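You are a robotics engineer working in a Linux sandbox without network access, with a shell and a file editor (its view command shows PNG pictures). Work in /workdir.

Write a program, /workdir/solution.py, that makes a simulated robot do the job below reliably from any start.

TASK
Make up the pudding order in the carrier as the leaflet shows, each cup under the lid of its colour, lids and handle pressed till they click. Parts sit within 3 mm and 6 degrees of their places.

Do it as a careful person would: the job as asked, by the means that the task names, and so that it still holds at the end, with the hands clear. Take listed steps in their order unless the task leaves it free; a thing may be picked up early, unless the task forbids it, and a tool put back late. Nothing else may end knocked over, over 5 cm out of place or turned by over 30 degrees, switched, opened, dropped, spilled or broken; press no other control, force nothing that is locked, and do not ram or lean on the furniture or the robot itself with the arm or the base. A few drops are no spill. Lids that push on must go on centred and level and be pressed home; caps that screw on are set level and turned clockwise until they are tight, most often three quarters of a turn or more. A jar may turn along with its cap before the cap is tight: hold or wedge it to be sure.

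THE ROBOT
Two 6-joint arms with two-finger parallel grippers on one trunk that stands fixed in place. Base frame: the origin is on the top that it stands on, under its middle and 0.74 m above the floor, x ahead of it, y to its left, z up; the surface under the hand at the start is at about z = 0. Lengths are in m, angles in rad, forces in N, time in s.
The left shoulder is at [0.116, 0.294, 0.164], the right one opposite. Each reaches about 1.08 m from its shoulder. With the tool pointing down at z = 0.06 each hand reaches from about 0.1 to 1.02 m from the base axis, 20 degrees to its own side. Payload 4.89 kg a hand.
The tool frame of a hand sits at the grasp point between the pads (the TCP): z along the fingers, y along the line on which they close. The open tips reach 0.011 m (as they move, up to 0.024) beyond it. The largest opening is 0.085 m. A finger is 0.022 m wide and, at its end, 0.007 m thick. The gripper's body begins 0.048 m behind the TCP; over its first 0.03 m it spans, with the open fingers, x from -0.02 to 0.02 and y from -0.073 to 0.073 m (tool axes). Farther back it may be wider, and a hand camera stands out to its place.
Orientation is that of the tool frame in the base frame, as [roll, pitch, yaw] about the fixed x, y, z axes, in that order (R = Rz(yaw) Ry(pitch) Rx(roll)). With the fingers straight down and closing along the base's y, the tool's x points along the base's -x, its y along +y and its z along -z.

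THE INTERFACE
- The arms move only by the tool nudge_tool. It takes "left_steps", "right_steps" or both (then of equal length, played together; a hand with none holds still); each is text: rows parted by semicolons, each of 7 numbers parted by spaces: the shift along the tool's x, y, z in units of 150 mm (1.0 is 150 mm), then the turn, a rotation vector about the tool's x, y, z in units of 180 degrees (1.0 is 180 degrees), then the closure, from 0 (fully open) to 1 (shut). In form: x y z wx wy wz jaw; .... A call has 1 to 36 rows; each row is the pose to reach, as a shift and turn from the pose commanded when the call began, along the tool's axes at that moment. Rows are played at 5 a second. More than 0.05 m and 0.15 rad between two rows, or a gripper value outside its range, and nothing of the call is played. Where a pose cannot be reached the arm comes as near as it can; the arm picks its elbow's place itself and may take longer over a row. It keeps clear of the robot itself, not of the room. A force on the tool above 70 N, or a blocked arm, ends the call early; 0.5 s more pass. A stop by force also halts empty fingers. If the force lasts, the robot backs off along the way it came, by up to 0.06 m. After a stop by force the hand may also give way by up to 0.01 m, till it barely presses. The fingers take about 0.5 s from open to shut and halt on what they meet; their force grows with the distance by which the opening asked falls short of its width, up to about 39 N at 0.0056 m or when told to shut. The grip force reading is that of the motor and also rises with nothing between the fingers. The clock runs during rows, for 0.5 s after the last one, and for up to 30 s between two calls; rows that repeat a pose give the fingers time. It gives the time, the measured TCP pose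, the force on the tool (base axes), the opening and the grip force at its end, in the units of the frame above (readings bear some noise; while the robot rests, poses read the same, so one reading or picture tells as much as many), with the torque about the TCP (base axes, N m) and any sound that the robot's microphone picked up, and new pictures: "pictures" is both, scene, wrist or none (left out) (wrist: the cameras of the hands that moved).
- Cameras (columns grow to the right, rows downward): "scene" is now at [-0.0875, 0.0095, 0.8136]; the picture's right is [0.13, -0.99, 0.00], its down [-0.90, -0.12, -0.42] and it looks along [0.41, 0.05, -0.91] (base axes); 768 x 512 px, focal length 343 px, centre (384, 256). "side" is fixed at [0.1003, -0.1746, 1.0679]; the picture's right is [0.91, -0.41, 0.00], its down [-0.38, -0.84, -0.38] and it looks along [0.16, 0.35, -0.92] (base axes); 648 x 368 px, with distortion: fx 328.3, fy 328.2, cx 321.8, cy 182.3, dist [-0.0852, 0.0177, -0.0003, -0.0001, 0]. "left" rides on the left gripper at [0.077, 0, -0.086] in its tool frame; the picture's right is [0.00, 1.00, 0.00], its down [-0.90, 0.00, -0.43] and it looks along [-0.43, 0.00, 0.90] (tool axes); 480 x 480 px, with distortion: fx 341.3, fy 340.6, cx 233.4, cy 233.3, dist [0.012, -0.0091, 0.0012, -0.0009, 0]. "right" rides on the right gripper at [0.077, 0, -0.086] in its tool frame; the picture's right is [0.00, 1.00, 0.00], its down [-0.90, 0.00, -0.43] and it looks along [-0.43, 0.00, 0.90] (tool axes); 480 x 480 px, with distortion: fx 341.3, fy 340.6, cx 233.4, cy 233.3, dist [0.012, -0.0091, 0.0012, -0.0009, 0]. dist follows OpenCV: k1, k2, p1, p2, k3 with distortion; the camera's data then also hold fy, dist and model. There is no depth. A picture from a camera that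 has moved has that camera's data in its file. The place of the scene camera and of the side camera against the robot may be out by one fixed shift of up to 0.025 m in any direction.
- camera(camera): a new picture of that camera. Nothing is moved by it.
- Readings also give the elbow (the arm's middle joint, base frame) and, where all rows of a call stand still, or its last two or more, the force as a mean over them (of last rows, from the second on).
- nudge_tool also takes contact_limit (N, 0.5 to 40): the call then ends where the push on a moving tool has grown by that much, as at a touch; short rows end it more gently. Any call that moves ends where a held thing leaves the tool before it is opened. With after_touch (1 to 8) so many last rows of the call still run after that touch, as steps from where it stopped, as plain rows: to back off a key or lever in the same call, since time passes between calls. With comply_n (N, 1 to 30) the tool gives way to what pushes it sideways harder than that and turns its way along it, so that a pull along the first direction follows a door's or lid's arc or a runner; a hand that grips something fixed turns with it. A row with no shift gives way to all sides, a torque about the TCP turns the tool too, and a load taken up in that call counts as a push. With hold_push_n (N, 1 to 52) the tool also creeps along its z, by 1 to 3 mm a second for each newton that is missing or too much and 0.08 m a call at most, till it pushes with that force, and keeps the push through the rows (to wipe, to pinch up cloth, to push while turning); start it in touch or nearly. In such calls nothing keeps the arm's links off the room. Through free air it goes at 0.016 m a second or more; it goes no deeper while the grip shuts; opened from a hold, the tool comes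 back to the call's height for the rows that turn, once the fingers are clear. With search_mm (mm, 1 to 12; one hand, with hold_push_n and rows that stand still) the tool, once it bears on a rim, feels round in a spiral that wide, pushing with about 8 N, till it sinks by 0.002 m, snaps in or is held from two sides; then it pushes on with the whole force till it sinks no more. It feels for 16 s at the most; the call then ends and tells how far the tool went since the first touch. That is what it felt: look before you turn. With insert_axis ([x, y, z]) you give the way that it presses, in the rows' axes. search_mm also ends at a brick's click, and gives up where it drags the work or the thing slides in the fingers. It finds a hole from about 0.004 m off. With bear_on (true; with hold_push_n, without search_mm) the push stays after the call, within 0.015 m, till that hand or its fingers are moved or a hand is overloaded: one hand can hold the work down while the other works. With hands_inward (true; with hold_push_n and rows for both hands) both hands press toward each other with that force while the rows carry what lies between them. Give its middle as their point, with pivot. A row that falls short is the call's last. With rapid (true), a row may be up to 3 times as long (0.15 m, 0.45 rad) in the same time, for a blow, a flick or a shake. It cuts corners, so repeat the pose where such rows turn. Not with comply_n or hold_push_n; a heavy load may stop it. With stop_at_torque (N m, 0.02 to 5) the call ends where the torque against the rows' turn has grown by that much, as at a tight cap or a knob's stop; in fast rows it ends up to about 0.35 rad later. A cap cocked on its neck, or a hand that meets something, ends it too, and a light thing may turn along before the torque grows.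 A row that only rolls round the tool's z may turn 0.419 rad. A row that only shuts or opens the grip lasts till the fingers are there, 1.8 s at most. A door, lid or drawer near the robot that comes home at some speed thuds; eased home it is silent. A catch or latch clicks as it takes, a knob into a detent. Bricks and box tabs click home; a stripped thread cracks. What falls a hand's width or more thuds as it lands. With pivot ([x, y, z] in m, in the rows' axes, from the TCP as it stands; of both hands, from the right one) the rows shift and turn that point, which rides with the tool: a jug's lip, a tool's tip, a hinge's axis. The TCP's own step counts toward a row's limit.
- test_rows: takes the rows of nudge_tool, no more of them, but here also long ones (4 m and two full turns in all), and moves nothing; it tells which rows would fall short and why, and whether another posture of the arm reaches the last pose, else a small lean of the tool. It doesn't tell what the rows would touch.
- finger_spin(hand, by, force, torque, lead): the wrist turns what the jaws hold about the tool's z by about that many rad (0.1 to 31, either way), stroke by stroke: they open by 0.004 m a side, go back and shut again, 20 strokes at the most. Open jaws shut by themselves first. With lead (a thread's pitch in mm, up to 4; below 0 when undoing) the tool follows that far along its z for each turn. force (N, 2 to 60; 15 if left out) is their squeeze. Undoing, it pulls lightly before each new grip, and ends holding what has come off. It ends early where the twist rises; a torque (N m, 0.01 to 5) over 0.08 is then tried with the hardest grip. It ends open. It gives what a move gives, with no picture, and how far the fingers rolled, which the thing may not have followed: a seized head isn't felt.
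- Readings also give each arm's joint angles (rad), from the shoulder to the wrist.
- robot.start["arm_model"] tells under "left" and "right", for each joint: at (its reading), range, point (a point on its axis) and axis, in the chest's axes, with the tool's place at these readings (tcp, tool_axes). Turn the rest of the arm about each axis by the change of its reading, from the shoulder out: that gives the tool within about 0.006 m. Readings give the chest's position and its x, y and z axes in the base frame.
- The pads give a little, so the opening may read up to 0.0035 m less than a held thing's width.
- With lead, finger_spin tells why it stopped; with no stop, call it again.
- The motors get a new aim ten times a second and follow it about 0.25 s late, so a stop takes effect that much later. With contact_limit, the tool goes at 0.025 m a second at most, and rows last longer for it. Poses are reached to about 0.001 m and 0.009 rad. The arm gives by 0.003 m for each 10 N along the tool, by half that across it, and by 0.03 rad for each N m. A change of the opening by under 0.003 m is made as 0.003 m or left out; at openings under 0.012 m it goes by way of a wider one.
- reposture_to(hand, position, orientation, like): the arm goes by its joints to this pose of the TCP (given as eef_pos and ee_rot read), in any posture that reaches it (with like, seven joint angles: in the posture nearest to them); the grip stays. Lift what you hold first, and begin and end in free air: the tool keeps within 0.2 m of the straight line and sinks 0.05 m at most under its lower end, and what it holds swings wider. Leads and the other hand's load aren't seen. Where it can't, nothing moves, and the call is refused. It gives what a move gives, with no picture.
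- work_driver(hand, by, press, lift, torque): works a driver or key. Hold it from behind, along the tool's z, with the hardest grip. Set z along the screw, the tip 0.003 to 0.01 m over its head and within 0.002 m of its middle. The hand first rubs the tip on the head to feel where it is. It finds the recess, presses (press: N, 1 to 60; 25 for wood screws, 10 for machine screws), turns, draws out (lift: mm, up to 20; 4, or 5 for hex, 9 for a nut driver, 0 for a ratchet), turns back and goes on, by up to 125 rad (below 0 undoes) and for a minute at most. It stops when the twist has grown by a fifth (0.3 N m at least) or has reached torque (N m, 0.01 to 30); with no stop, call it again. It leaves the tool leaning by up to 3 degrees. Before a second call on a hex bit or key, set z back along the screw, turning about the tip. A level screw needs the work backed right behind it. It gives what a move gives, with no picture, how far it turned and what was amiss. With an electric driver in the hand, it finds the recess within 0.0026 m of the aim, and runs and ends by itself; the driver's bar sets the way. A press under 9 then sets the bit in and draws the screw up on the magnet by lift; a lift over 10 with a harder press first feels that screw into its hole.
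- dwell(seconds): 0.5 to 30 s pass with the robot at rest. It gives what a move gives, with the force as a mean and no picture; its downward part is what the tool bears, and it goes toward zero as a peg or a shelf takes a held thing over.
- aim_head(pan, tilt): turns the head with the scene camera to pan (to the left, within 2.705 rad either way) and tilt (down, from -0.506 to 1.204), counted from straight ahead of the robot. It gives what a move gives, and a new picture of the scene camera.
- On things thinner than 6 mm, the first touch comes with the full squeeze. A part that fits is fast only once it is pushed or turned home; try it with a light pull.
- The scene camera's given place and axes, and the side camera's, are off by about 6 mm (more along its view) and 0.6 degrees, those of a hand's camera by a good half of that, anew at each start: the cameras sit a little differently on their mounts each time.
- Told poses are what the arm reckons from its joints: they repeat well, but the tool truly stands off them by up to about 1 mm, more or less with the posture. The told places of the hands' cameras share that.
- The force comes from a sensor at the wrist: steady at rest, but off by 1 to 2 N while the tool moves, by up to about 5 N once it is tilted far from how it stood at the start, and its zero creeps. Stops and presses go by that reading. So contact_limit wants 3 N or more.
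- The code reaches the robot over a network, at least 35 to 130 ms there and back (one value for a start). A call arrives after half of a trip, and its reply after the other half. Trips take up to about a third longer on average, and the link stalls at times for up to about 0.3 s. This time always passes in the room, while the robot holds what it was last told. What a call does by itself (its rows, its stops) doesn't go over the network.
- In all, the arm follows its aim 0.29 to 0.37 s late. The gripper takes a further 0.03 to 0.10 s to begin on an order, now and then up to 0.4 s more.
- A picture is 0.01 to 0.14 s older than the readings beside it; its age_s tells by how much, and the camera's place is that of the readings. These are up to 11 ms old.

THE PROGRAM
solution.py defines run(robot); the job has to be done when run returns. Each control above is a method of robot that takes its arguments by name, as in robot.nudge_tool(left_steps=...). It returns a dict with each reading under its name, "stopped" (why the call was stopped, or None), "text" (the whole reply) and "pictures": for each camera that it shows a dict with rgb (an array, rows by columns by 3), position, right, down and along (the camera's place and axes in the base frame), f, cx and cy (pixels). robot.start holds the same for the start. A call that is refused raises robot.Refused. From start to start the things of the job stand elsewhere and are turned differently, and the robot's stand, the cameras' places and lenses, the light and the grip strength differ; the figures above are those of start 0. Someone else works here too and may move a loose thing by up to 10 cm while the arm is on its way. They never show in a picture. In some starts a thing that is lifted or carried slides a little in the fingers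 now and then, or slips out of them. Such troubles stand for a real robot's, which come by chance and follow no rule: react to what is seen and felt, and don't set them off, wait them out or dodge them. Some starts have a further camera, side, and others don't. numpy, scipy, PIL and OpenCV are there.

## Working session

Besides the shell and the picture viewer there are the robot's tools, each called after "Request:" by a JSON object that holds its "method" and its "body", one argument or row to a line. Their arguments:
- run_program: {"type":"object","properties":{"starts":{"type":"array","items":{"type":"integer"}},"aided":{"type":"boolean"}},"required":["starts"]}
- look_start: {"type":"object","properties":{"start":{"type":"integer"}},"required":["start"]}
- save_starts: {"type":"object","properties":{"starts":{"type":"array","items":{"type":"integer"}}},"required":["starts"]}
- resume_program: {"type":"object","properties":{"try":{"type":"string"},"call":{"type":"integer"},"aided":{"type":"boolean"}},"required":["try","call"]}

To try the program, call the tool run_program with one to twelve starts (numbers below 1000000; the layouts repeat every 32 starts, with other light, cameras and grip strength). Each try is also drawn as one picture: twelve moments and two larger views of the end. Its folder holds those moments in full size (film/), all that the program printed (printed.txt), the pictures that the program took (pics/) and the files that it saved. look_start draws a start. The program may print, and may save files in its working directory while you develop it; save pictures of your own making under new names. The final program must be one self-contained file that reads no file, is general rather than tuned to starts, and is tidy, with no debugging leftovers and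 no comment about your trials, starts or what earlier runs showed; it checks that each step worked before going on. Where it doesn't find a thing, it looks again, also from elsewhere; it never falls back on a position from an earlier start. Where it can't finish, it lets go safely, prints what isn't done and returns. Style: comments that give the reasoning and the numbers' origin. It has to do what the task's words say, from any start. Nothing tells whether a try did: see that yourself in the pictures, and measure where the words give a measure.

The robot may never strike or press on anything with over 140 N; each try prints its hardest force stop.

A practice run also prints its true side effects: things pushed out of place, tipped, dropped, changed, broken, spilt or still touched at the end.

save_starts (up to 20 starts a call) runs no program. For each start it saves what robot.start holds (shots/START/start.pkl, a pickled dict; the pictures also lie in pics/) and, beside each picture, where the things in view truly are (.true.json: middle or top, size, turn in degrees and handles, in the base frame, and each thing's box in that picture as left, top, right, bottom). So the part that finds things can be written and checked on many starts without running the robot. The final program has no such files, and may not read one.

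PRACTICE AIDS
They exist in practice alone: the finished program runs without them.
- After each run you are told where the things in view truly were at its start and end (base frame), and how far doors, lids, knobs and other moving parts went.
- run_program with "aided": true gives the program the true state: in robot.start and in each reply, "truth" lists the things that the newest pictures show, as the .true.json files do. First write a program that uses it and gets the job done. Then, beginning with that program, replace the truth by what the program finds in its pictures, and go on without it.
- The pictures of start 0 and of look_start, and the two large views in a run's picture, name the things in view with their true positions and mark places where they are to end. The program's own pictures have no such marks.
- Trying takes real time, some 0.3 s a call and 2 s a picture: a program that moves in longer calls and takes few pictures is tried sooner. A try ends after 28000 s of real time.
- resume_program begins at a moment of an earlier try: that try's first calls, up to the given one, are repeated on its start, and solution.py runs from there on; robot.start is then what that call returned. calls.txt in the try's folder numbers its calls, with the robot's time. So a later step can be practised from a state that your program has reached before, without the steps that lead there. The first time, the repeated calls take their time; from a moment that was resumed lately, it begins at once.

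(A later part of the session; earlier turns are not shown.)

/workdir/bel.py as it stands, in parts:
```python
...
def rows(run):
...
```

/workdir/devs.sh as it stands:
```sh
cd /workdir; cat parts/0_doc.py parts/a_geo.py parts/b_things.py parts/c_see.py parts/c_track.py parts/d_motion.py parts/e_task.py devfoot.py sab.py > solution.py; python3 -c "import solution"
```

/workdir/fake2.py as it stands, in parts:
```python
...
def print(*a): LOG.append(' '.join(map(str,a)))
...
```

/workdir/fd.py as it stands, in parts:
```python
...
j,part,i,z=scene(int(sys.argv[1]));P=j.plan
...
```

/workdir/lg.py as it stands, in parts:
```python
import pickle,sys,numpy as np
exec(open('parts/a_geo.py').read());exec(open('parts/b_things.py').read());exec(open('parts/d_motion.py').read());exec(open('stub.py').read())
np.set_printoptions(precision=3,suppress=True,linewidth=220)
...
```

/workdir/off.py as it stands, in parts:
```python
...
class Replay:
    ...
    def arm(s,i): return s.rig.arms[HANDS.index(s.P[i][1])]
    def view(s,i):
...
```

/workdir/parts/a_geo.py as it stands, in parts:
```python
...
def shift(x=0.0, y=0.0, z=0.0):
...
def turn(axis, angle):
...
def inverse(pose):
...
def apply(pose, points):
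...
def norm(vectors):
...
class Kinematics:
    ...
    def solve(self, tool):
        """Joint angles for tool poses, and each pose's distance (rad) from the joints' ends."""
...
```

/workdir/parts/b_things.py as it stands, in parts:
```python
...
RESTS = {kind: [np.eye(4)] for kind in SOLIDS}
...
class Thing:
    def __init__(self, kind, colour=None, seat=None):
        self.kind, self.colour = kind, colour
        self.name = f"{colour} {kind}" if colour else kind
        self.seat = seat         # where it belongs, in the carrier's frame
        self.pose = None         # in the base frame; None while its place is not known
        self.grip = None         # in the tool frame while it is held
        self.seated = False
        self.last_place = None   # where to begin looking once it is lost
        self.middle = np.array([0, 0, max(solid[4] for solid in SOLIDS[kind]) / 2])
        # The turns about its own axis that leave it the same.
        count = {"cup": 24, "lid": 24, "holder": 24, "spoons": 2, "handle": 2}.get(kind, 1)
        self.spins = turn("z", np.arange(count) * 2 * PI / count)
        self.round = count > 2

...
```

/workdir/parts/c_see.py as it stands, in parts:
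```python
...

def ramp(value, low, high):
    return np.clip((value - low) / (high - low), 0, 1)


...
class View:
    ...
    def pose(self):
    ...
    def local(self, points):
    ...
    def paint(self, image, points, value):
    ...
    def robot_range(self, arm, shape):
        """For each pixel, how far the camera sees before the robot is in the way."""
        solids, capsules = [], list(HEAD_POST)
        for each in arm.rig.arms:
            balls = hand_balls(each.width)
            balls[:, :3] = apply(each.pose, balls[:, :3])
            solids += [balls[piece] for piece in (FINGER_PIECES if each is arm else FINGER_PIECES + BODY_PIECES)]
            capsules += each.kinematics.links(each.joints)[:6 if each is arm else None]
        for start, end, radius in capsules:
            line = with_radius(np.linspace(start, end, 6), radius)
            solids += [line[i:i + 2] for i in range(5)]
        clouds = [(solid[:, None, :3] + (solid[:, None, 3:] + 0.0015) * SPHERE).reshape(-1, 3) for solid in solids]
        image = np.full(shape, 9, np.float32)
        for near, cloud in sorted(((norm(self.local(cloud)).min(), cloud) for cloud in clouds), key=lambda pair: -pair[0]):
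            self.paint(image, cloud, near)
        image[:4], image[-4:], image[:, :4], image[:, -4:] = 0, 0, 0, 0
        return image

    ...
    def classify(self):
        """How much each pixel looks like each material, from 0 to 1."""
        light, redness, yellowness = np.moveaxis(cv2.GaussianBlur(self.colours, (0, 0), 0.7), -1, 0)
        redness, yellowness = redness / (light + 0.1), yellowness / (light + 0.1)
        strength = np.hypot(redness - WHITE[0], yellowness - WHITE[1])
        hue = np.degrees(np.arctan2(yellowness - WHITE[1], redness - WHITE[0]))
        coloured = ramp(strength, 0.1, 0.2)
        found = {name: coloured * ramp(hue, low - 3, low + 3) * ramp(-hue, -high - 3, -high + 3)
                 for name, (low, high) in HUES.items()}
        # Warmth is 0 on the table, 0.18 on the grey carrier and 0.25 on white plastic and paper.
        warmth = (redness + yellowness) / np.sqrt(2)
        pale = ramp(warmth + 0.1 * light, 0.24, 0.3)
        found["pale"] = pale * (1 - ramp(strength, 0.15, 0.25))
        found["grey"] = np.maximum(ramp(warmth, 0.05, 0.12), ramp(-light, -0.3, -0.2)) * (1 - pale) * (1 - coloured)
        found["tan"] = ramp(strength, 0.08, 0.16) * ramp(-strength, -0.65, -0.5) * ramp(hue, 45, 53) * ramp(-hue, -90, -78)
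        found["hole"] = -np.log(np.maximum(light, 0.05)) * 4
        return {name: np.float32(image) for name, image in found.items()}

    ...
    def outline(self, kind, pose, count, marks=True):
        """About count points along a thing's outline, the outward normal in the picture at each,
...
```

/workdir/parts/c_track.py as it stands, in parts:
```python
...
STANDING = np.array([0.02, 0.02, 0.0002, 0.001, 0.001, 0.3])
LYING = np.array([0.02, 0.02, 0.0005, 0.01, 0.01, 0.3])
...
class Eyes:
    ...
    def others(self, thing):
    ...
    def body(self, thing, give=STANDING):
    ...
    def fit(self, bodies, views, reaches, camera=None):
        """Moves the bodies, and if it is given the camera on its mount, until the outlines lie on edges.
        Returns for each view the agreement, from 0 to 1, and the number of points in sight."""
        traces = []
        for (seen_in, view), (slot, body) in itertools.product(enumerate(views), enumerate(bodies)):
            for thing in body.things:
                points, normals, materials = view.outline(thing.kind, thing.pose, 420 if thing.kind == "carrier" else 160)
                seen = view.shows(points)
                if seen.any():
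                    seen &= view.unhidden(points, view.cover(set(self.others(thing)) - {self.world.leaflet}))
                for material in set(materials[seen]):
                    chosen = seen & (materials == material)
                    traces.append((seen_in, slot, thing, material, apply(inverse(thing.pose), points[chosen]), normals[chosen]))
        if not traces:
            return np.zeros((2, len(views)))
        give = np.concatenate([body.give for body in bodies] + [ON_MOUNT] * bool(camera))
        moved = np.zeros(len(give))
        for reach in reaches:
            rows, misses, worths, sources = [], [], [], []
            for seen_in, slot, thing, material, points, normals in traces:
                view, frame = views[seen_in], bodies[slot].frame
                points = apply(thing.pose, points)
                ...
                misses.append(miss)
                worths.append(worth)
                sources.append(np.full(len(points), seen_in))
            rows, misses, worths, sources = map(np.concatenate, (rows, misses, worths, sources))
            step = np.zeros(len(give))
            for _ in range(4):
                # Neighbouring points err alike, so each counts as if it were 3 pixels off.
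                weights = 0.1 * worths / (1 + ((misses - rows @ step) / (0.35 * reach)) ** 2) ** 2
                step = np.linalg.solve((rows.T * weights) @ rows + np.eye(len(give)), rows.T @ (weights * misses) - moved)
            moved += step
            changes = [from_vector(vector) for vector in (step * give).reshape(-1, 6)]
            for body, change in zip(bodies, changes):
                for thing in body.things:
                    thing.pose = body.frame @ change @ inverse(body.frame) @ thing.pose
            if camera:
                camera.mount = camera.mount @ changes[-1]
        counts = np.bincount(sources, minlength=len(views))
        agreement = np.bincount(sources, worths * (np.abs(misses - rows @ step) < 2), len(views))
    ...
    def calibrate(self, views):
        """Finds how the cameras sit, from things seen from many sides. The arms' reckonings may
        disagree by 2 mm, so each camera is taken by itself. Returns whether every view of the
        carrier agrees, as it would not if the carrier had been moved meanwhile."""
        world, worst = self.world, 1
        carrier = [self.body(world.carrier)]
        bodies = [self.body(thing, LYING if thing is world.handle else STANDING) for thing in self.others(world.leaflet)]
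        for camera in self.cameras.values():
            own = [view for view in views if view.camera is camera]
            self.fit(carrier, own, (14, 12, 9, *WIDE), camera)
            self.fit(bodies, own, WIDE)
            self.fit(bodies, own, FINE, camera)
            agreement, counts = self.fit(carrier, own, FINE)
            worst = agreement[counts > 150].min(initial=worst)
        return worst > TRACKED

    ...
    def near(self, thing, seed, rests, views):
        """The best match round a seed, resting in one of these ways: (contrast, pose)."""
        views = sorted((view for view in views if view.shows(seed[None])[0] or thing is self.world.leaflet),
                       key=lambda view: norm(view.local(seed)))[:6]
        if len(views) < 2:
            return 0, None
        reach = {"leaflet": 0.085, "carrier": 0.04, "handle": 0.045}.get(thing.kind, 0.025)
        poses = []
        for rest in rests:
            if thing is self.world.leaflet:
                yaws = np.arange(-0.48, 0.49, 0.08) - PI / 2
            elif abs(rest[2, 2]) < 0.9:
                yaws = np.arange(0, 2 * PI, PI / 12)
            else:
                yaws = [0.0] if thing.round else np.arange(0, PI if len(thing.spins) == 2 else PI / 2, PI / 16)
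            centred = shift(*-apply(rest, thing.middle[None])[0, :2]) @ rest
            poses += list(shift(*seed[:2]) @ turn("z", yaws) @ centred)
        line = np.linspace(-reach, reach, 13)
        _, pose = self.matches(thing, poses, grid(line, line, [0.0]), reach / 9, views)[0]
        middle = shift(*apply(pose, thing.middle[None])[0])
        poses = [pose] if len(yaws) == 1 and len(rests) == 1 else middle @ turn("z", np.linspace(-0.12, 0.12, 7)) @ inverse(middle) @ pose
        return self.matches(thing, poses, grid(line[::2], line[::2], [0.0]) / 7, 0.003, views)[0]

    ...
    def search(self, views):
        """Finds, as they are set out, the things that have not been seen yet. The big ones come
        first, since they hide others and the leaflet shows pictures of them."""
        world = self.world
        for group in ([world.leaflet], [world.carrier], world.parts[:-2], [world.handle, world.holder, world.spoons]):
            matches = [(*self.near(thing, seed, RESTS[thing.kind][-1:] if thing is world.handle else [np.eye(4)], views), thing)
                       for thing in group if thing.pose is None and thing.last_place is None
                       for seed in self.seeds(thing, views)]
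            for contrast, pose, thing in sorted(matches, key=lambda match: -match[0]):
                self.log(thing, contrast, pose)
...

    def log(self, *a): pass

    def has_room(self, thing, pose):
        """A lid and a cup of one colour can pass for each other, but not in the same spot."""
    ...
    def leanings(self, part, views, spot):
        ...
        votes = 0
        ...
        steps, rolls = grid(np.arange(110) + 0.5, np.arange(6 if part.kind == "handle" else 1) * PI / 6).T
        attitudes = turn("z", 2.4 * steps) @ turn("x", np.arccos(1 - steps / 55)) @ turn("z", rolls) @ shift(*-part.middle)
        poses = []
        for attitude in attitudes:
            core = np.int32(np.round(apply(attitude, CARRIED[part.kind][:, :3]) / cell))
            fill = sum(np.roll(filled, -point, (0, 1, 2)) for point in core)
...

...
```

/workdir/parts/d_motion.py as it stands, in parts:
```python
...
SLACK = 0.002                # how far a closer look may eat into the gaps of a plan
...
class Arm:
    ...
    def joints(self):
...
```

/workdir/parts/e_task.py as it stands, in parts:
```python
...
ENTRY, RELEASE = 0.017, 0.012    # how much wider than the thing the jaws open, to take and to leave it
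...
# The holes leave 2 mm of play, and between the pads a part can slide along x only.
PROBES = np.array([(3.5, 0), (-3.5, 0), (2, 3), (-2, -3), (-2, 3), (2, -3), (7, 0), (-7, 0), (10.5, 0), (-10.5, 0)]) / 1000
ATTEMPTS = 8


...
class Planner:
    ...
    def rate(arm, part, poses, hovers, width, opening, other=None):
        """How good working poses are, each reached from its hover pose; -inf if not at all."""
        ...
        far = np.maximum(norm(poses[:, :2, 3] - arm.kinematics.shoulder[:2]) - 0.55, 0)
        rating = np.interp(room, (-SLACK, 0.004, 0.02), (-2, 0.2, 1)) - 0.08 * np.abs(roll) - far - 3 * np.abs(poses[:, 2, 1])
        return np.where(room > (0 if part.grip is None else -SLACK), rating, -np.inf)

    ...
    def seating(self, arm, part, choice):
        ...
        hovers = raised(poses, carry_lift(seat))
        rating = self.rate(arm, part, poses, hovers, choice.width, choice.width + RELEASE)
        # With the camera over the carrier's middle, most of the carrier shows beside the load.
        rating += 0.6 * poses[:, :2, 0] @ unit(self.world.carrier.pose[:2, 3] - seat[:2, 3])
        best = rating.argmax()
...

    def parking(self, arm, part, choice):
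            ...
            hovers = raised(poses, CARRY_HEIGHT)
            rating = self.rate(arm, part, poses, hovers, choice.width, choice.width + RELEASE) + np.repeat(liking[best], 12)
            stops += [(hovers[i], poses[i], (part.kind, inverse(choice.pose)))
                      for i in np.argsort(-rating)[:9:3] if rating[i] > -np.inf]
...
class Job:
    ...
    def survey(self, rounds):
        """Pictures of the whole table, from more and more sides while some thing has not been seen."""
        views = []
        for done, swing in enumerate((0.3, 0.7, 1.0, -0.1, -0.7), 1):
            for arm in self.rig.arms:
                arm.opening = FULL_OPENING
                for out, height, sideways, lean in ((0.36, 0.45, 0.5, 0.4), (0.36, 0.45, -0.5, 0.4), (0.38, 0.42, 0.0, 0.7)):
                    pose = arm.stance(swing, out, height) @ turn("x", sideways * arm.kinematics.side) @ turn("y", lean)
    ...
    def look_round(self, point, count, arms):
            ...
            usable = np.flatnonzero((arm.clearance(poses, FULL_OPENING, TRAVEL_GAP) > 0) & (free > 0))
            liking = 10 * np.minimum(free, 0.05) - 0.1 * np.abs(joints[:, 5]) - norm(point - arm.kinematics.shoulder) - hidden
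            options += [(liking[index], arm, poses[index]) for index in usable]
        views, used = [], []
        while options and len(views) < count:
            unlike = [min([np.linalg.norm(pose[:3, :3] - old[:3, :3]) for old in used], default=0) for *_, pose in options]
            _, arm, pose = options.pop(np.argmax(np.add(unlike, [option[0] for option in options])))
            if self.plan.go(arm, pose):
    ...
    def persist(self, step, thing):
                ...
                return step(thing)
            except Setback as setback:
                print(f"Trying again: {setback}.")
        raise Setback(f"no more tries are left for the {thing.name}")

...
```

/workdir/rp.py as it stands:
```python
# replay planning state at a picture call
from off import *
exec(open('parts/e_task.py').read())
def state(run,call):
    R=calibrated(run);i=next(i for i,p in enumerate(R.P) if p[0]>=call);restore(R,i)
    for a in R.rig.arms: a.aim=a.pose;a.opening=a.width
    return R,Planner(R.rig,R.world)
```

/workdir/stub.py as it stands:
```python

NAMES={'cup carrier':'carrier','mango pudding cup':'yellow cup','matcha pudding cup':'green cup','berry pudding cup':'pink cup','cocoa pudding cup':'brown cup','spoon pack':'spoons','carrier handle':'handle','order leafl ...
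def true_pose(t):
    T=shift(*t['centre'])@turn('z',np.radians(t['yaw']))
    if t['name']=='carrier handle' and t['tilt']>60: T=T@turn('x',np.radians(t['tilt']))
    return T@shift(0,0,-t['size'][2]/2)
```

```bash
cd /workdir && cat t16.sh t16.py t16s.py | head -80
```

```text
export OMP_NUM_THREADS=1; python3 t16.py 0 "$@" & python3 t16.py 1 "$@"; wait; python3 t16s.py
# in-hand estimator on the held set: from the true grip, and from grips that it has slid away from
from off import *
H=pickle.load(open('held.pkl','rb'));part=int(sys.argv[1]);kinds=sys.argv[2].split(',');step=int(sys.argv[3])
for a in sys.argv[4:]: exec(a)
runs=sorted({h['run'] for h in H})[part::2];out=[];R=None
for k,h in enumerate(H):
    kind=h['name'].split()[-1]
    if h['run'] not in runs or kind not in kinds or (kind in('cup','lid') and k%step) or abs(h['x'][3])>1: continue
    if R is None or R.run!=h['run']: R=calibrated(h['run'])
    rng=np.random.default_rng(k);views=[]
    if h['cam']!=h['hand']:
        if not h['across'] and norm(R.arm(h['i']).pose[:3,3]*0)>9: continue
        j=[o['i'] for o in H if o['run']==h['run'] and o['cam']==o['hand']==h['hand'] and o['name']==h['name'] and abs(o['i']-h['i'])==1 and R.P[o['i']][4]['time']==R.P[h['i']][4]['time']]
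        views=[R.view(j[-1])] if j else []
    views=[restore(R,h['i'])]+views;arm=R.rig.arms[HANDS.index(h['hand'])];th=arm.load
    if h['cam']!=h['hand'] and (len(views)<2 or norm(arm.pose[:3,3]-arm.other.pose[:3,3])>.2): continue
    if h['cam']==h['hand'] and h['across'] and arm.pose[2,2]>-.5: continue
    if not th.colour and len(views)<2: continue
    pad=shift(0,0,tip_reach(arm.width)-.008);ends=np.array([(0,0,0),2*th.middle])
    real=norm(h['x'][:3])>.0035 or norm(h['x'][3:])>.07
    for mode in ('real',) if real else ('still','slid','slid','slid') if not th.colour else ('still','slid'):
        g=h['nominal']
        if mode=='slid':
            x=[rng.uniform(-1,1)*(.03 if h['across'] and rng.random()<.5 else .006),0,rng.uniform(0,.008)];sw=rng.uniform(-1,1)*(.7 if h['across'] else .25)*(rng.random()<.6)
            g=inverse(pad@shift(*x)@turn('y',sw)@inverse(pad))@h['true']
        arm.firm_grip=g;t0=time.time();a=R.eyes.follow_grip(arm,views)
        e=lambda G:(apply(G,ends)-apply(h['true'],ends))*1000
        out.append(dict(run=h['run'],i=h['i'],start=g,got=th.grip,true=h['true'],hand=h['hand'],kind=kind+' across'*h['across']+' joint'*(len(views)>1),mode=mode,before=e(g),after=e(th.grip),jump=arm.firm_grip is not g,a=a,fits=[f[0] for f in R.eyes.fits],t=time.time()-t0))
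pickle.dump(out,open(f'v/h{part}.pkl','wb'))
import pickle,numpy as np,sys
np.set_printoptions(precision=1,suppress=True,linewidth=200,floatmode='fixed')
o=pickle.load(open('v/h0.pkl','rb'))+pickle.load(open('v/h1.pkl','rb'));G={}
for r in o: G.setdefault((r['kind'],r['mode']),[]).append(r)
for k in sorted(G):
    g=G[k];e=np.array([np.linalg.norm(r['after'],axis=1).max() for r in g]);b=np.array([np.linalg.norm(r['before'],axis=1).max() for r in g]);x=np.array([abs(r['after'][int('across' in k[0])]) for r in g])
    print(*k,len(g),'jumps',sum(r['jump'] for r in g),'before',np.percentile(b,(50,90)),'after',np.percentile(e,(50,90,100)),'foot p90',np.percentile(x,90,axis=0),'>4:',(e>4).sum(),'worse:',((e>4)&(e>b+1)).sum(),'t%.1f'%np.mean([r['t'] for r in g]),[f"{r['run'][9:]}:{r['i']}" for r,v,w in zip(g,e,b) if v>4 and v>w+1][:6])
```

```bash
cd /workdir && python3 - <<'E'
def sub(f,a,b):
    s=open(f).read(); assert s.count(a)==1,(f,a,s.count(a)); open(f,'w').write(s.replace(a,b))
f='parts/c_see.py'
sub(f,'''        for near, cloud in sorted(((norm(self.local(cloud)).min(), cloud) for cloud in clouds), key=lambda pair: -pair[0]):
            self.paint(image, cloud, near)
''','''        ranges = [norm(self.local(cloud)).min() for cloud in clouds]
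        for index in np.argsort(ranges)[::-1]:
            self.paint(image, clouds[index], ranges[index])
''')
sub(f,'''        found["tan"] = ramp(strength, 0.08, 0.16) * ramp(-strength, -0.65, -0.5) * ramp(hue, 45, 53) * ramp(-hue, -90, -78)
''','''        found["tan"] = ramp(strength, 0.08, 0.16) * ramp(strength, 0.65, 0.5) * ramp(hue, 45, 53) * ramp(hue, 90, 78)
''')
sub(f,"ramp(-hue, -high - 3, -high + 3)","ramp(hue, high + 3, high - 3)")
sub(f,"ramp(-light, -0.3, -0.2)","ramp(light, 0.3, 0.2)")
sub(f,'''def ramp(value, low, high):
    return np.clip((value - low) / (high - low), 0, 1)''','''def ramp(value, none, full):
    return np.clip((value - none) / (full - none), 0, 1)''')
f='parts/c_track.py'
sub(f,'''                points, normals, materials = view.outline(thing.kind, thing.pose, 420 if thing.kind == "carrier" else 160)
''','''                count = 420 if thing.kind == "carrier" else 160
                points, normals, materials = view.outline(thing.kind, thing.pose, count)
''')
sub(f,'''                    traces.append((seen_in, slot, thing, material, apply(inverse(thing.pose), points[chosen]), normals[chosen]))
''','''                    on_thing = apply(inverse(thing.pose), points[chosen])
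                    traces.append((seen_in, slot, thing, material, on_thing, normals[chosen]))
''')
sub(f,'''                step = np.linalg.solve((rows.T * weights) @ rows + np.eye(len(give)), rows.T @ (weights * misses) - moved)
''','''                weighted = rows.T * weights
                step = np.linalg.solve(weighted @ rows + np.eye(len(give)), weighted @ misses - moved)
''')
sub(f,'''        bodies = [self.body(thing, LYING if thing is world.handle else STANDING) for thing in self.others(world.leaflet)]
''','''        bodies = [self.body(thing, LYING if thing is world.handle else STANDING)
                  for thing in self.others(world.leaflet)]
''')
sub(f,'''        poses = [pose] if len(yaws) == 1 and len(rests) == 1 else middle @ turn("z", np.linspace(-0.12, 0.12, 7)) @ inverse(middle) @ pose
''','''        poses = middle @ turn("z", np.linspace(-0.12, 0.12, 7) if len(poses) > 1 else [0.0]) @ inverse(middle) @ pose
''')
sub(f,'''            matches = [(*self.near(thing, seed, RESTS[thing.kind][-1:] if thing is world.handle else [np.eye(4)], views), thing)
''','''            matches = [(*self.near(thing, seed, [RESTS[thing.kind][-1 if thing is world.handle else 0]], views), thing)
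''')
sub(f,'''        """Finds, as they are set out, the things that have not been seen yet. The big ones come
        first, since they hide others and the leaflet shows pictures of them."""''','''        """Finds the things that have not been seen yet, as they are set out: the handle lying, all
        else upright. The big ones come first, since they hide others and the leaflet shows them too."""''')
sub(f,'''        attitudes = turn("z", 2.4 * steps) @ turn("x", np.arccos(1 - steps / 55)) @ turn("z", rolls) @ shift(*-part.middle)
        poses = []
        for attitude in attitudes:
''','''        attitudes = turn("z", 2.4 * steps) @ turn("x", np.arccos(1 - steps / 55)) @ turn("z", rolls)
        poses = []
        for attitude in attitudes @ shift(*-part.middle):
''')
f='parts/e_task.py'
sub(f,'''PROBES = np.array([(3.5, 0), (-3.5, 0), (2, 3), (-2, -3), (-2, 3), (2, -3), (7, 0), (-7, 0), (10.5, 0), (-10.5, 0)]) / 1000
''','''PROBES = np.array([(3.5, 0), (-3.5, 0), (2, 3), (-2, -3), (-2, 3), (2, -3),
                   (7, 0), (-7, 0), (10.5, 0), (-10.5, 0)]) / 1000
''')
sub(f,'''        rating = np.interp(room, (-SLACK, 0.004, 0.02), (-2, 0.2, 1)) - 0.08 * np.abs(roll) - far - 3 * np.abs(poses[:, 2, 1])
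''','''        uneven = np.abs(poses[:, 2, 1])          # one pad above the other
        rating = np.interp(room, (-SLACK, 0.004, 0.02), (-2, 0.2, 1)) - 0.08 * np.abs(roll) - far - 3 * uneven
''')
sub(f,'''            rating = self.rate(arm, part, poses, hovers, choice.width, choice.width + RELEASE) + np.repeat(liking[best], 12)
''','''            rating = self.rate(arm, part, poses, hovers, choice.width, choice.width + RELEASE)
            rating += np.repeat(liking[best], 12)
''')
sub(f,'''        views = []
        for done, swing in enumerate((0.3, 0.7, 1.0, -0.1, -0.7), 1):''','''        views, looks = [], ((0.36, 0.45, 0.5, 0.4), (0.36, 0.45, -0.5, 0.4), (0.38, 0.42, 0.0, 0.7))
        for done, swing in enumerate((0.3, 0.7, 1.0, -0.1, -0.7), 1):''')
sub(f,'''in ((0.36, 0.45, 0.5, 0.4), (0.36, 0.45, -0.5, 0.4), (0.38, 0.42, 0.0, 0.7)):''','''in looks:''')
sub(f,'''            liking = 10 * np.minimum(free, 0.05) - 0.1 * np.abs(joints[:, 5]) - norm(point - arm.kinematics.shoulder) - hidden
''','''            far = norm(point - arm.kinematics.shoulder)
            liking = 10 * np.minimum(free, 0.05) - 0.1 * np.abs(joints[:, 5]) - far - hidden
''')
sub(f,'''            unlike = [min([np.linalg.norm(pose[:3, :3] - old[:3, :3]) for old in used], default=0) for *_, pose in options]
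''','''            unlike = [min([np.linalg.norm((pose - old)[:3, :3]) for old in used], default=0) for *_, pose in options]
''')
# grammar: one pack
sub('parts/b_things.py','''        self.name = f"{colour} {kind}" if colour else kind
''','''        self.name = f"{colour} {kind}" if colour else kind.replace("spoons", "spoon pack")
''')
sub(f,'''    except Setback as setback:
        print(f"Stopping: {setback}.")
''','''    except Exception as trouble:     # whatever it is, the hands must not be left holding a part
        print(f"Stopping: {trouble}.")
''')
E
awk 'length>120{print FILENAME": "FNR": "length}' parts/*; grep -n "spoons" lg.py off.py sh.py ex.py rp.py bel.py fake2.py fuzz.py fd.py mkcal.py | head -30
```

```text
bel.py:12:            dy=0 if th.round else np.degrees(wrap(heading(p)-np.radians(t['yaw']),PI/2 if th.kind=='spoons' else PI))
fuzz.py:31:                if part.kind in('cup','spoons') and i==0: break
```

```bash
cd /workdir && grep -ln "solution" *.py *.sh | tr '\n' ' '; sed -i 's/from solution import/from devsol import/; s/import solution as/import devsol as/; s/^import solution$/import devsol as solution/' $(grep -l "solution" *.py | grep -v '^solution.py'); grep -n "solution" *.py *.sh | grep -v "^solution.py"
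cat >> devfoot.py <<'E'
_ti=Thing.__init__
def _ti2(s,*a,**k):
    _ti(s,*a,**k)
    if s.kind=='spoons': s.name='spoons'
Thing.__init__=_ti2
E
P="parts/0_doc.py parts/a_geo.py parts/b_things.py parts/c_see.py parts/c_track.py parts/d_motion.py parts/e_task.py"
echo "cd /workdir; cat $P devfoot.py > devsol.py; python3 -c 'import devsol'" > lib.sh
echo "cd /workdir; sh lib.sh; cp devsol.py solution.py" > dev.sh
echo "cd /workdir; sh lib.sh; cat devsol.py sab.py > solution.py; python3 -c 'import solution'" > devs.sh
cat > final.sh <<E
cd /workdir; sh lib.sh; cat $P | python3 -c "
import sys,re
s=sys.stdin.read()
s=s.replace('    def log(self, *a): pass\n\n','')
s=re.sub(r' *self\.(log\(.*\)|fits = fits)\n','',s)
open('solution.py','w').write(s)"; python3 -c 'import solution'; grep -n 'self\.log\|self\.fits' solution.py; wc -l solution.py
E
sh final.sh; (time sh t16.sh handle,spoons 1) 2>&1 | cut -c1-200
```

```text
aided.sh dev.sh devs.sh aided.sh:1:cd /workdir; cat parts/a_geo.py parts/b_things.py parts/d_motion.py stub.py stub_eyes.py parts/e_task.py devfoot.py > solution.py; python3 -c "import solution"
dev.sh:1:cd /workdir; cat parts/0_doc.py parts/a_geo.py parts/b_things.py parts/c_see.py parts/c_track.py parts/d_motion.py parts/e_task.py devfoot.py > solution.py; python3 -c "import solution"
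devs.sh:1:cd /workdir; cat parts/0_doc.py parts/a_geo.py parts/b_things.py parts/c_see.py parts/c_track.py parts/d_motion.py parts/e_task.py devfoot.py sab.py > solution.py; python3 -c "import solution"
1859 solution.py
Traceback (most recent call last):
  File "/workdir/t16.py", line 15, in <module>
    views=[restore(R,h['i'])]+views;arm=R.rig.arms[HANDS.index(h['hand'])];th=arm.load
           ~~~~~~~^^^^^^^^^^
  File "/workdir/off.py", line 43, in restore
    for nm,(p,g,s) in e['belief'].items(): th=R.by[nm];th.pose,th.grip,th.seated=p,g,s
                                              ~~~~^^^^
KeyError: 'spoons'
Traceback (most recent call last):
  File "/workdir/t16.py", line 15, in <module>
    views=[restore(R,h['i'])]+views;arm=R.rig.arms[HANDS.index(h['hand'])];th=arm.load
           ~~~~~~~^^^^^^^^^^
  File "/workdir/off.py", line 43, in restore
    for nm,(p,g,s) in e['belief'].items(): th=R.by[nm];th.pose,th.grip,th.seated=p,g,s
                                              ~~~~^^^^
KeyError: 'spoons'
handle across joint real 2 jumps 2 before [55.6 55.6] after [9.4 9.5 9.5] foot p90 [7.7 2.5 5.8] >4: 2 worse: 0 t0.4 []
handle across joint slid 78 jumps 70 before [18.1 40.8] after [ 3.7 10.6 16.2] foot p90 [5.6 0.4 2.9] >4: 36 worse: 5 t0.4 ['79:119', '65:77', '84:82', '84:84', '84:84']
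handle across joint still 26 jumps 2 before [1.1 2.6] after [1.0 2.4 3.3] foot p90 [1.7 0.7 1.7] >4: 0 worse: 0 t0.4 []
handle joint slid 69 jumps 50 before [ 9.8 23.8] after [ 2.1 13.3 56.5] foot p90 [12.2  1.0  5.1] >4: 25 worse: 5 t0.1 ['60:76', '77:86', '68:75', '65:81', '65:81']
handle joint still 23 jumps 0 before [1.3 2.6] after [1.1 2.1 3.1] foot p90 [1.1 1.5 1.5] >4: 0 worse: 0 t0.1 []

real	0m0.500s
user	0m0.714s
sys	0m0.099ssed: no input files
```

```bash
cd /workdir && head -12 off.py; head -8 lg.py; grep -ln "parts/" *.py | tr '\n' ' '
```

```text
# offline harness: builds Views from the logs of runs
import glob,os,pickle,json,sys,time
import numpy as np
for f in ('a_geo','b_things','c_see','c_track','d_motion'):
    if os.path.exists(f'parts/{f}.py'): exec(compile(open(f'parts/{f}.py').read(),f,'exec'))
exec(open('stub.py').read())
from lg import pictures,load
from m import mont
np.set_printoptions(precision=2,suppress=True,linewidth=200)
class Rb:
    def __init__(s,start): s.start=start
class Replay:
import pickle,sys,numpy as np
exec(open('parts/a_geo.py').read());exec(open('parts/b_things.py').read());exec(open('parts/d_motion.py').read());exec(open('stub.py').read())
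np.set_printoptions(precision=3,suppress=True,linewidth=220)
def load(r): return pickle.load(open(f'runs/{r}/log.pkl','rb'))
def pose(e,h):
    T=shift(*e[h+'_eef_pos']);T[:3,:3]=Rotation.from_euler('xyz',e[h+'_ee_rot']).as_matrix();return T
if __name__=='__main__':
    L=load(sys.argv[1])
an4.py fake.py fake2.py lay.py lg.py off.py rp.py 
```

```bash
cd /workdir && cat > ren.py <<'E'
_ti=Thing.__init__
def _ti2(s,*a,**k):
    _ti(s,*a,**k)
    if s.kind=='spoons': s.name='spoons'
Thing.__init__=_ti2
E
cat ren.py >> stub.py; grep -n "stub.py" fake2.py rp.py fuzz.py fd.py | head; (time sh t16.sh handle,spoons 1) 2>&1 | cut -c1-200
```

```text
fake2.py:3:src=''.join(open(f'parts/{f}.py').read() for f in ('a_geo','b_things','c_see','c_track','d_motion','e_task'))+open('stub.py').read()
handle across joint real 2 jumps 2 before [55.6 55.6] after [9.4 9.5 9.6] foot p90 [7.7 2.6 5.8] >4: 2 worse: 0 t0.5 []
handle across joint slid 78 jumps 68 before [18.1 40.8] after [ 3.9 12.2 26.7] foot p90 [7.7 0.4 3.1] >4: 38 worse: 6 t0.5 ['79:119', '65:77', '71:89', '84:82', '84:82', '84:84']
handle across joint still 26 jumps 2 before [1.1 2.6] after [1.1 2.4 3.3] foot p90 [1.6 0.8 1.7] >4: 0 worse: 0 t0.5 []
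handle joint slid 69 jumps 49 before [ 9.8 23.8] after [ 2.1 11.6 56.6] foot p90 [11.0  1.0  5.2] >4: 24 worse: 4 t0.1 ['60:76', '77:86', '68:75', '65:81']
handle joint still 23 jumps 0 before [1.3 2.6] after [1.1 2.1 3.0] foot p90 [1.1 1.5 1.5] >4: 0 worse: 0 t0.1 []

real	0m39.152s
user	1m11.483s
sys	0m1.576s
```

```bash
cd /workdir && sh dev.sh
```

```text
(no output)
```

Request:
{"method": "run_program", "body": {
  "starts": [128,129,133,135,137,140,141,142],
  "aided": true
}}

```text
start 128: the program ran to its end; ended at 603 s after 320 calls; force stops 0; side effects: none; picture: runs/015_start128/film.png
truly, at the start (base frame, m): cup carrier middle [0.342, 0.109, 0.015], turned -101.0 degrees; mango pudding cup middle [0.227, 0.289, 0.03], turned -114.0 degrees; matcha pudding cup middle [0.21, 0.386, 0.03], turned -25.0 degrees; berry pudding cup middle [0.396, 0.391, 0.03], turned 23.0 degrees; cocoa pudding cup middle [0.416, 0.282, 0.03], turned -80.0 degrees; spoon pack middle [0.195, 0.496, 0.044], turned -105.0 degrees; yellow pudding lid middle [0.136, 0.049, 0.008], turned 157.0 degrees; green pudding lid middle [0.282, -0.085, 0.008], turned -108.0 degrees; pink pudding lid middle [0.166, -0.083, 0.008], turned -124.0 degrees; brown pudding lid middle [0.15, -0.288, 0.008], turned 41.0 degrees; carrier handle middle [0.413, -0.156, 0.011], turned 179.0 degrees; order leaflet middle [0.603, 0.113, 0.133], turned -82.0 degrees; handle holder middle [0.31, -0.265, 0.01], turned 90.0 degrees
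truly, at the end (base frame, m): cup carrier middle [0.344, 0.11, 0.015], turned -101.0 degrees; mango pudding cup middle [0.398, 0.147, 0.034], turned -141.0 degrees; matcha pudding cup middle [0.38, 0.057, 0.034], turned 164.0 degrees; berry pudding cup middle [0.307, 0.164, 0.034], turned 112.0 degrees; cocoa pudding cup middle [0.291, 0.074, 0.034], turned 146.0 degrees; spoon pack middle [0.268, 0.124, 0.048], turned 79.0 degrees; yellow pudding lid middle [0.398, 0.147, 0.068], turned -157.0 degrees; green pudding lid middle [0.38, 0.057, 0.068], turned -103.0 degrees; pink pudding lid middle [0.307, 0.164, 0.068], turned -59.0 degrees; brown pudding lid middle [0.291, 0.074, 0.068], turned -38.0 degrees; carrier handle middle [0.344, 0.11, 0.064], turned -100.0 degrees
The order is made up.

start 129: the program ran to its end; ended at 749 s after 365 calls; force stops 0; side effects: none; picture: runs/015_start129/film.png
truly, at the start (base frame, m): cup carrier middle [0.372, 0.102, 0.015], turned -14.0 degrees; mango pudding cup middle [0.284, 0.4, 0.03], turned 69.0 degrees; matcha pudding cup middle [0.432, 0.371, 0.03], turned -111.0 degrees; berry pudding cup middle [0.283, 0.27, 0.03], turned -80.0 degrees; cocoa pudding cup middle [0.255, 0.554, 0.03], turned -139.0 degrees; spoon pack middle [0.185, 0.407, 0.044], turned -83.0 degrees; yellow pudding lid middle [0.233, -0.374, 0.008], turned -151.0 degrees; green pudding lid middle [0.283, -0.073, 0.008], turned 91.0 degrees; pink pudding lid middle [0.178, -0.243, 0.008], turned -154.0 degrees; brown pudding lid middle [0.165, 0.04, 0.008], turned -117.0 degrees; carrier handle middle [0.507, -0.198, 0.011], turned -153.0 degrees; order leaflet middle [0.606, 0.188, 0.133], turned -92.0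 degrees; handle holder middle [0.31, -0.265, 0.01], turned 90.0 degrees
truly, at the end (base frame, m): cup carrier middle [0.371, 0.101, 0.015], turned -14.0 degrees; mango pudding cup middle [0.339, 0.157, 0.034], turned 148.0 degrees; matcha pudding cup middle [0.427, 0.133, 0.034], turned -101.0 degrees; berry pudding cup middle [0.315, 0.067, 0.034], turned 49.0 degrees; cocoa pudding cup middle [0.405, 0.044, 0.034], turned 175.0 degrees; spoon pack middle [0.352, 0.026, 0.048], turned 165.0 degrees; yellow pudding lid middle [0.339, 0.157, 0.068], turned 21.0 degrees; green pudding lid middle [0.427, 0.133, 0.068], turned 166.0 degrees; pink pudding lid middle [0.315, 0.067, 0.068], turned 116.0 degrees; brown pudding lid middle [0.405, 0.044, 0.068], turned -86.0 degrees; carrier handle middle [0.371, 0.101, 0.064], turned -14.0 degrees
The order is made up.

start 133: the program ran to its end; ended at 690 s after 347 calls; force stops 0; side effects: none; picture: runs/015_start133/film.png
truly, at the start (base frame, m): cup carrier middle [0.346, 0.126, 0.015], turned 170.0 degrees; mango pudding cup middle [0.118, 0.292, 0.03], turned -82.0 degrees; matcha pudding cup middle [0.319, 0.317, 0.03], turned 162.0 degrees; berry pudding cup middle [0.423, 0.411, 0.03], turned 166.0 degrees; cocoa pudding cup middle [0.363, 0.556, 0.03], turned 96.0 degrees; spoon pack middle [0.442, 0.486, 0.044], turned -70.0 degrees; yellow pudding lid middle [0.145, -0.229, 0.008], turned 168.0 degrees; green pudding lid middle [0.281, -0.053, 0.008], turned -145.0 degrees; pink pudding lid middle [0.537, -0.171, 0.008], turned -88.0 degrees; brown pudding lid middle [0.091, 0.077, 0.008], turned -88.0 degrees; carrier handle middle [0.348, -0.284, 0.011], turned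 155.0 degrees; order leaflet middle [0.643, 0.135, 0.133], turned -94.0 degrees; handle holder middle [0.31, -0.265, 0.01], turned 90.0 degrees; red tape gun middle [0.264, 1.074, 0.029], turned 10.0 degrees
truly, at the end (base frame, m): cup carrier middle [0.346, 0.127, 0.015], turned 170.0 degrees; mango pudding cup middle [0.383, 0.074, 0.034], turned 142.0 degrees; matcha pudding cup middle [0.293, 0.09, 0.034], turned -71.0 degrees; berry pudding cup middle [0.4, 0.164, 0.034], turned 148.0 degrees; cocoa pudding cup middle [0.309, 0.18, 0.034], turned 150.0 degrees; spoon pack middle [0.36, 0.203, 0.048], turned -9.0 degrees; yellow pudding lid middle [0.383, 0.074, 0.068], turned -151.0 degrees; green pudding lid middle [0.293, 0.09, 0.068], turned 138.0 degrees; pink pudding lid middle [0.4, 0.164, 0.068], turned -54.0 degrees; brown pudding lid middle [0.309, 0.18, 0.068], turned 101.0 degrees; carrier handle middle [0.346, 0.127, 0.064], turned -10.0 degrees
The order is made up.

start 135: the program ran to its end; ended at 689 s after 338 calls; force stops 0; side effects: none; picture: runs/015_start135/film.png
truly, at the start (base frame, m): cup carrier middle [0.292, 0.046, 0.015], turned -88.0 degrees; mango pudding cup middle [0.31, 0.217, 0.03], turned 152.0 degrees; matcha pudding cup middle [0.479, 0.087, 0.03], turned 27.0 degrees; berry pudding cup middle [0.248, 0.324, 0.03], turned -178.0 degrees; cocoa pudding cup middle [0.367, 0.348, 0.03], turned 22.0 degrees; spoon pack middle [0.223, 0.423, 0.044], turned -114.0 degrees; yellow pudding lid middle [0.466, -0.037, 0.008], turned -87.0 degrees; green pudding lid middle [0.133, -0.003, 0.008], turned 83.0 degrees; pink pudding lid middle [0.309, -0.148, 0.008], turned -156.0 degrees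; brown pudding lid middle [0.415, -0.218, 0.008], turned 3.0 degrees; carrier handle middle [0.083, -0.157, 0.011], turned -146.0 degrees; order leaflet middle [0.641, -0.015, 0.133], turned -89.0 degrees; handle holder middle [0.31, -0.315, 0.01], turned 90.0 degrees
truly, at the end (base frame, m): cup carrier middle [0.292, 0.047, 0.015], turned -88.0 degrees; mango pudding cup middle [0.335, 0.096, 0.034], turned 139.0 degrees; matcha pudding cup middle [0.339, 0.004, 0.034], turned 10.0 degrees; berry pudding cup middle [0.244, 0.091, 0.034], turned -89.0 degrees; cocoa pudding cup middle [0.247, -0.001, 0.034], turned -114.0 degrees; spoon pack middle [0.215, 0.043, 0.048], turned -87.0 degrees; yellow pudding lid middle [0.335, 0.096, 0.068], turned -53.0 degrees; green pudding lid middle [0.339, 0.004, 0.068], turned 93.0 degrees; pink pudding lid middle [0.244, 0.091, 0.068], turned -44.0 degrees; brown pudding lid middle [0.247, -0.001, 0.068], turned -150.0 degrees; carrier handle middle [0.292, 0.047, 0.064], turned -88.0 degrees
The order is made up.

start 137: the program ran to its end; ended at 1185 s after 536 calls; force stops 0; side effects: none; picture: runs/015_start137/film.png
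truly, at the start (base frame, m): cup carrier middle [0.216, 0.006, 0.015], turned -85.0 degrees; mango pudding cup middle [0.404, 0.471, 0.03], turned -84.0 degrees; matcha pudding cup middle [0.438, 0.384, 0.03], turned -4.0 degrees; berry pudding cup middle [0.384, 0.262, 0.03], turned 157.0 degrees; cocoa pudding cup middle [0.208, 0.181, 0.03], turned 70.0 degrees; spoon pack middle [0.187, 0.342, 0.044], turned -87.0 degrees; yellow pudding lid middle [0.385, -0.131, 0.008], turned 177.0 degrees; green pudding lid middle [0.176, -0.162, 0.008], turned -25.0 degrees; pink pudding lid middle [0.287, -0.168, 0.008], turned -170.0 degrees; brown pudding lid middle [0.476, -0.266, 0.008], turned -34.0 degrees; carrier handle middle [0.301, -0.461, 0.012], turned -10.0 degrees; order leaflet middle [0.619, 0.057, 0.133], turned -91.0 degrees; handle holder middle [0.309, -0.378, 0.01], turned 119.0 degrees
truly, at the end (base frame, m): cup carrier middle [0.217, 0.007, 0.015], turned -85.0 degrees; mango pudding cup middle [0.259, 0.057, 0.034], turned -78.0 degrees; matcha pudding cup middle [0.267, -0.035, 0.034], turned -52.0 degrees; berry pudding cup middle [0.167, 0.049, 0.034], turned -55.0 degrees; cocoa pudding cup middle [0.176, -0.043, 0.034], turned -148.0 degrees; spoon pack middle [0.178, 0.395, 0.01], turned 116.0 degrees; yellow pudding lid middle [0.259, 0.057, 0.068], turned -153.0 degrees; green pudding lid middle [0.267, -0.035, 0.068], turned -75.0 degrees; pink pudding lid middle [0.167, 0.049, 0.068], turned -82.0 degrees; brown pudding lid middle [0.176, -0.043, 0.068], turned -168.0 degrees; carrier handle middle [0.301, -0.461, 0.012], turned -10.0 degrees
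Stopping: no more tries are left for the spoons.
Not done: spoons, handle.

start 140: the program ran to its end; ended at 604 s after 318 calls; force stops 0; side effects: none; picture: runs/015_start140/film.png
truly, at the start (base frame, m): cup carrier middle [0.321, 0.02, 0.015], turned -85.0 degrees; mango pudding cup middle [0.145, 0.218, 0.03], turned 50.0 degrees; matcha pudding cup middle [0.39, 0.352, 0.03], turned -158.0 degrees; berry pudding cup middle [0.382, 0.194, 0.03], turned -9.0 degrees; cocoa pudding cup middle [0.378, 0.479, 0.03], turned -115.0 degrees; spoon pack middle [0.332, 0.284, 0.044], turned -99.0 degrees; yellow pudding lid middle [0.429, -0.28, 0.008], turned -63.0 degrees; green pudding lid middle [0.205, -0.156, 0.008], turned -16.0 degrees; pink pudding lid middle [0.138, -0.295, 0.008], turned -34.0 degrees; brown pudding lid middle [0.389, -0.164, 0.008], turned 70.0 degrees; carrier handle middle [0.253, -0.391, 0.011], turned 21.0 degrees; order leaflet middle [0.627, -0.012, 0.133], turned -92.0 degrees; handle holder middle [0.31, -0.365, 0.01], turned 90.0 degrees
truly, at the end (base frame, m): cup carrier middle [0.318, 0.018, 0.015], turned -86.0 degrees; mango pudding cup middle [0.361, 0.068, 0.034], turned 42.0 degrees; matcha pudding cup middle [0.367, -0.025, 0.034], turned 151.0 degrees; berry pudding cup middle [0.269, 0.062, 0.034], turned 75.0 degrees; cocoa pudding cup middle [0.276, -0.031, 0.034], turned 89.0 degrees; spoon pack middle [0.241, 0.013, 0.048], turned 95.0 degrees; yellow pudding lid middle [0.361, 0.068, 0.068], turned 11.0 degrees; green pudding lid middle [0.367, -0.025, 0.068], turned 15.0 degrees; pink pudding lid middle [0.269, 0.062, 0.068], turned -174.0 degrees; brown pudding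 lid middle [0.276, -0.031, 0.068], turned 16.0 degrees; carrier handle middle [0.318, 0.018, 0.064], turned -86.0 degrees
The order is made up.

start 141: the program ran to its end; ended at 625 s after 306 calls; force stops 0; side effects: none; picture: runs/015_start141/film.png
truly, at the start (base frame, m): cup carrier middle [0.315, 0.01, 0.015], turned -90.0 degrees; mango pudding cup middle [0.282, 0.207, 0.03], turned -149.0 degrees; matcha pudding cup middle [0.426, 0.162, 0.03], turned -159.0 degrees; berry pudding cup middle [0.148, 0.1, 0.03], turned -83.0 degrees; cocoa pudding cup middle [0.065, 0.22, 0.03], turned 149.0 degrees; spoon pack middle [0.18, 0.316, 0.044], turned -129.0 degrees; yellow pudding lid middle [0.374, -0.229, 0.008], turned 92.0 degrees; green pudding lid middle [0.38, -0.135, 0.008], turned -83.0 degrees; pink pudding lid middle [0.315, -0.464, 0.008], turned -70.0 degrees; brown pudding lid middle [0.23, -0.189, 0.008], turned -87.0 degrees; carrier handle middle [0.46, -0.407, 0.011], turned -95.0 degrees; order leaflet middle [0.625, -0.092, 0.133], turned -87.0 degrees; handle holder middle [0.31, -0.365, 0.01], turned 90.0 degrees
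truly, at the end (base frame, m): cup carrier middle [0.316, 0.01, 0.015], turned -90.0 degrees; mango pudding cup middle [0.361, 0.057, 0.034], turned 171.0 degrees; matcha pudding cup middle [0.361, -0.035, 0.034], turned 170.0 degrees; berry pudding cup middle [0.269, 0.057, 0.034], turned 21.0 degrees; cocoa pudding cup middle [0.27, -0.035, 0.034], turned -108.0 degrees; spoon pack middle [0.239, 0.011, 0.048], turned -90.0 degrees; yellow pudding lid middle [0.361, 0.057, 0.068], turned 102.0 degrees; green pudding lid middle [0.361, -0.035, 0.068], turned -78.0 degrees; pink pudding lid middle [0.269, 0.057, 0.068], turned 72.0 degrees; brown pudding lid middle [0.27, -0.035, 0.068], turned -153.0 degrees; carrier handle middle [0.316, 0.01, 0.064], turned -90.0 degrees
The order is made up.

start 142: the program ran to its end; ended at 781 s after 378 calls; force stops 0; side effects: none; picture: runs/015_start142/film.png
truly, at the start (base frame, m): cup carrier middle [0.316, 0.119, 0.015], turned -92.0 degrees; mango pudding cup middle [0.252, 0.269, 0.03], turned 0.0 degrees; matcha pudding cup middle [0.457, 0.303, 0.03], turned -163.0 degrees; berry pudding cup middle [0.36, 0.292, 0.03], turned -70.0 degrees; cocoa pudding cup middle [0.317, 0.408, 0.03], turned -76.0 degrees; spoon pack middle [0.267, 0.346, 0.044], turned -90.0 degrees; yellow pudding lid middle [0.327, -0.159, 0.008], turned -17.0 degrees; green pudding lid middle [0.115, 0.028, 0.008], turned -109.0 degrees; pink pudding lid middle [0.133, -0.188, 0.008], turned 99.0 degrees; brown pudding lid middle [0.443, -0.073, 0.008], turned -101.0 degrees; carrier handle middle [0.175, -0.353, 0.011], turned 173.0 degrees; order leaflet middle [0.611, 0.046, 0.133], turned -90.0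 degrees; handle holder middle [0.31, -0.265, 0.01], turned 90.0 degrees
truly, at the end (base frame, m): cup carrier middle [0.317, 0.119, 0.015], turned -92.0 degrees; mango pudding cup middle [0.364, 0.164, 0.034], turned -25.0 degrees; matcha pudding cup middle [0.361, 0.071, 0.034], turned 155.0 degrees; berry pudding cup middle [0.271, 0.166, 0.034], turned 53.0 degrees; cocoa pudding cup middle [0.27, 0.074, 0.034], turned 61.0 degrees; spoon pack middle [0.24, 0.121, 0.048], turned 88.0 degrees; yellow pudding lid middle [0.364, 0.164, 0.068], turned -13.0 degrees; green pudding lid middle [0.361, 0.071, 0.068], turned -126.0 degrees; pink pudding lid middle [0.271, 0.166, 0.068], turned -51.0 degrees; brown pudding lid middle [0.27, 0.074, 0.068], turned -178.0 degrees; carrier handle middle [0.317, 0.119, 0.064], turned -92.0 degrees
The order is made up.
```

```bash
cd /workdir && for r in runs/015_*; do echo $r; cut -c1-170 $r/notes.txt; done
```

```text
runs/015_start128
The order is made up.
runs/015_start129
   [call 49 t 122.4 heard None | stopped in row 6 (right hand): the held thing left the tool; the commanded pose is now the measured one [] ]
Trying again: the yellow cup slipped out of the right hand.
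Trying again: there is no room for the fingers at the spoons.
The order is made up.
runs/015_start133
The order is made up.
runs/015_start135
Trying again: there is no room for the fingers at the pink cup.
The order is made up.
runs/015_start137
Trying again: the yellow cup is not where it was.
Trying again: there is no room for the fingers at the green lid.
Trying again: the spoons is not where it was.
   [call 318 t 648.3 heard None | None ["row 10 (row 10: the arm would meet the robot's body; short by 0.004 m and 0.0 rad)"] ]
Trying again: the right arm fell short of a pose.
Trying again: no way was found to take the spoons to its place.
Trying again: no way was found to take the spoons to its place.
   [call 396 t 848.6 heard None | None ["row 10 (row 10: the arm would meet the robot's body; short by 0.005 m and 0.0 rad)"] ]
Trying again: the right arm fell short of a pose.
Trying again: no way was found to take the spoons to its place.
Trying again: no way was found to take the spoons to its place.
Trying again: no way was found to take the spoons to its place.
Stopping: no more tries are left for the spoons.
Not done: spoons, handle.
runs/015_start140
The order is made up.
runs/015_start141
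The order is made up.
runs/015_start142
Trying again: there is no room for the fingers at the green lid.
Trying again: the pink lid is not where it was.
   [call 309 t 614.1 heard None | None ["row 12 (row 12: the arm would meet the robot's body; short by 0.004 m and 0.0 rad)"] ]
Trying again: the left arm fell short of a pose.
The order is made up.
```

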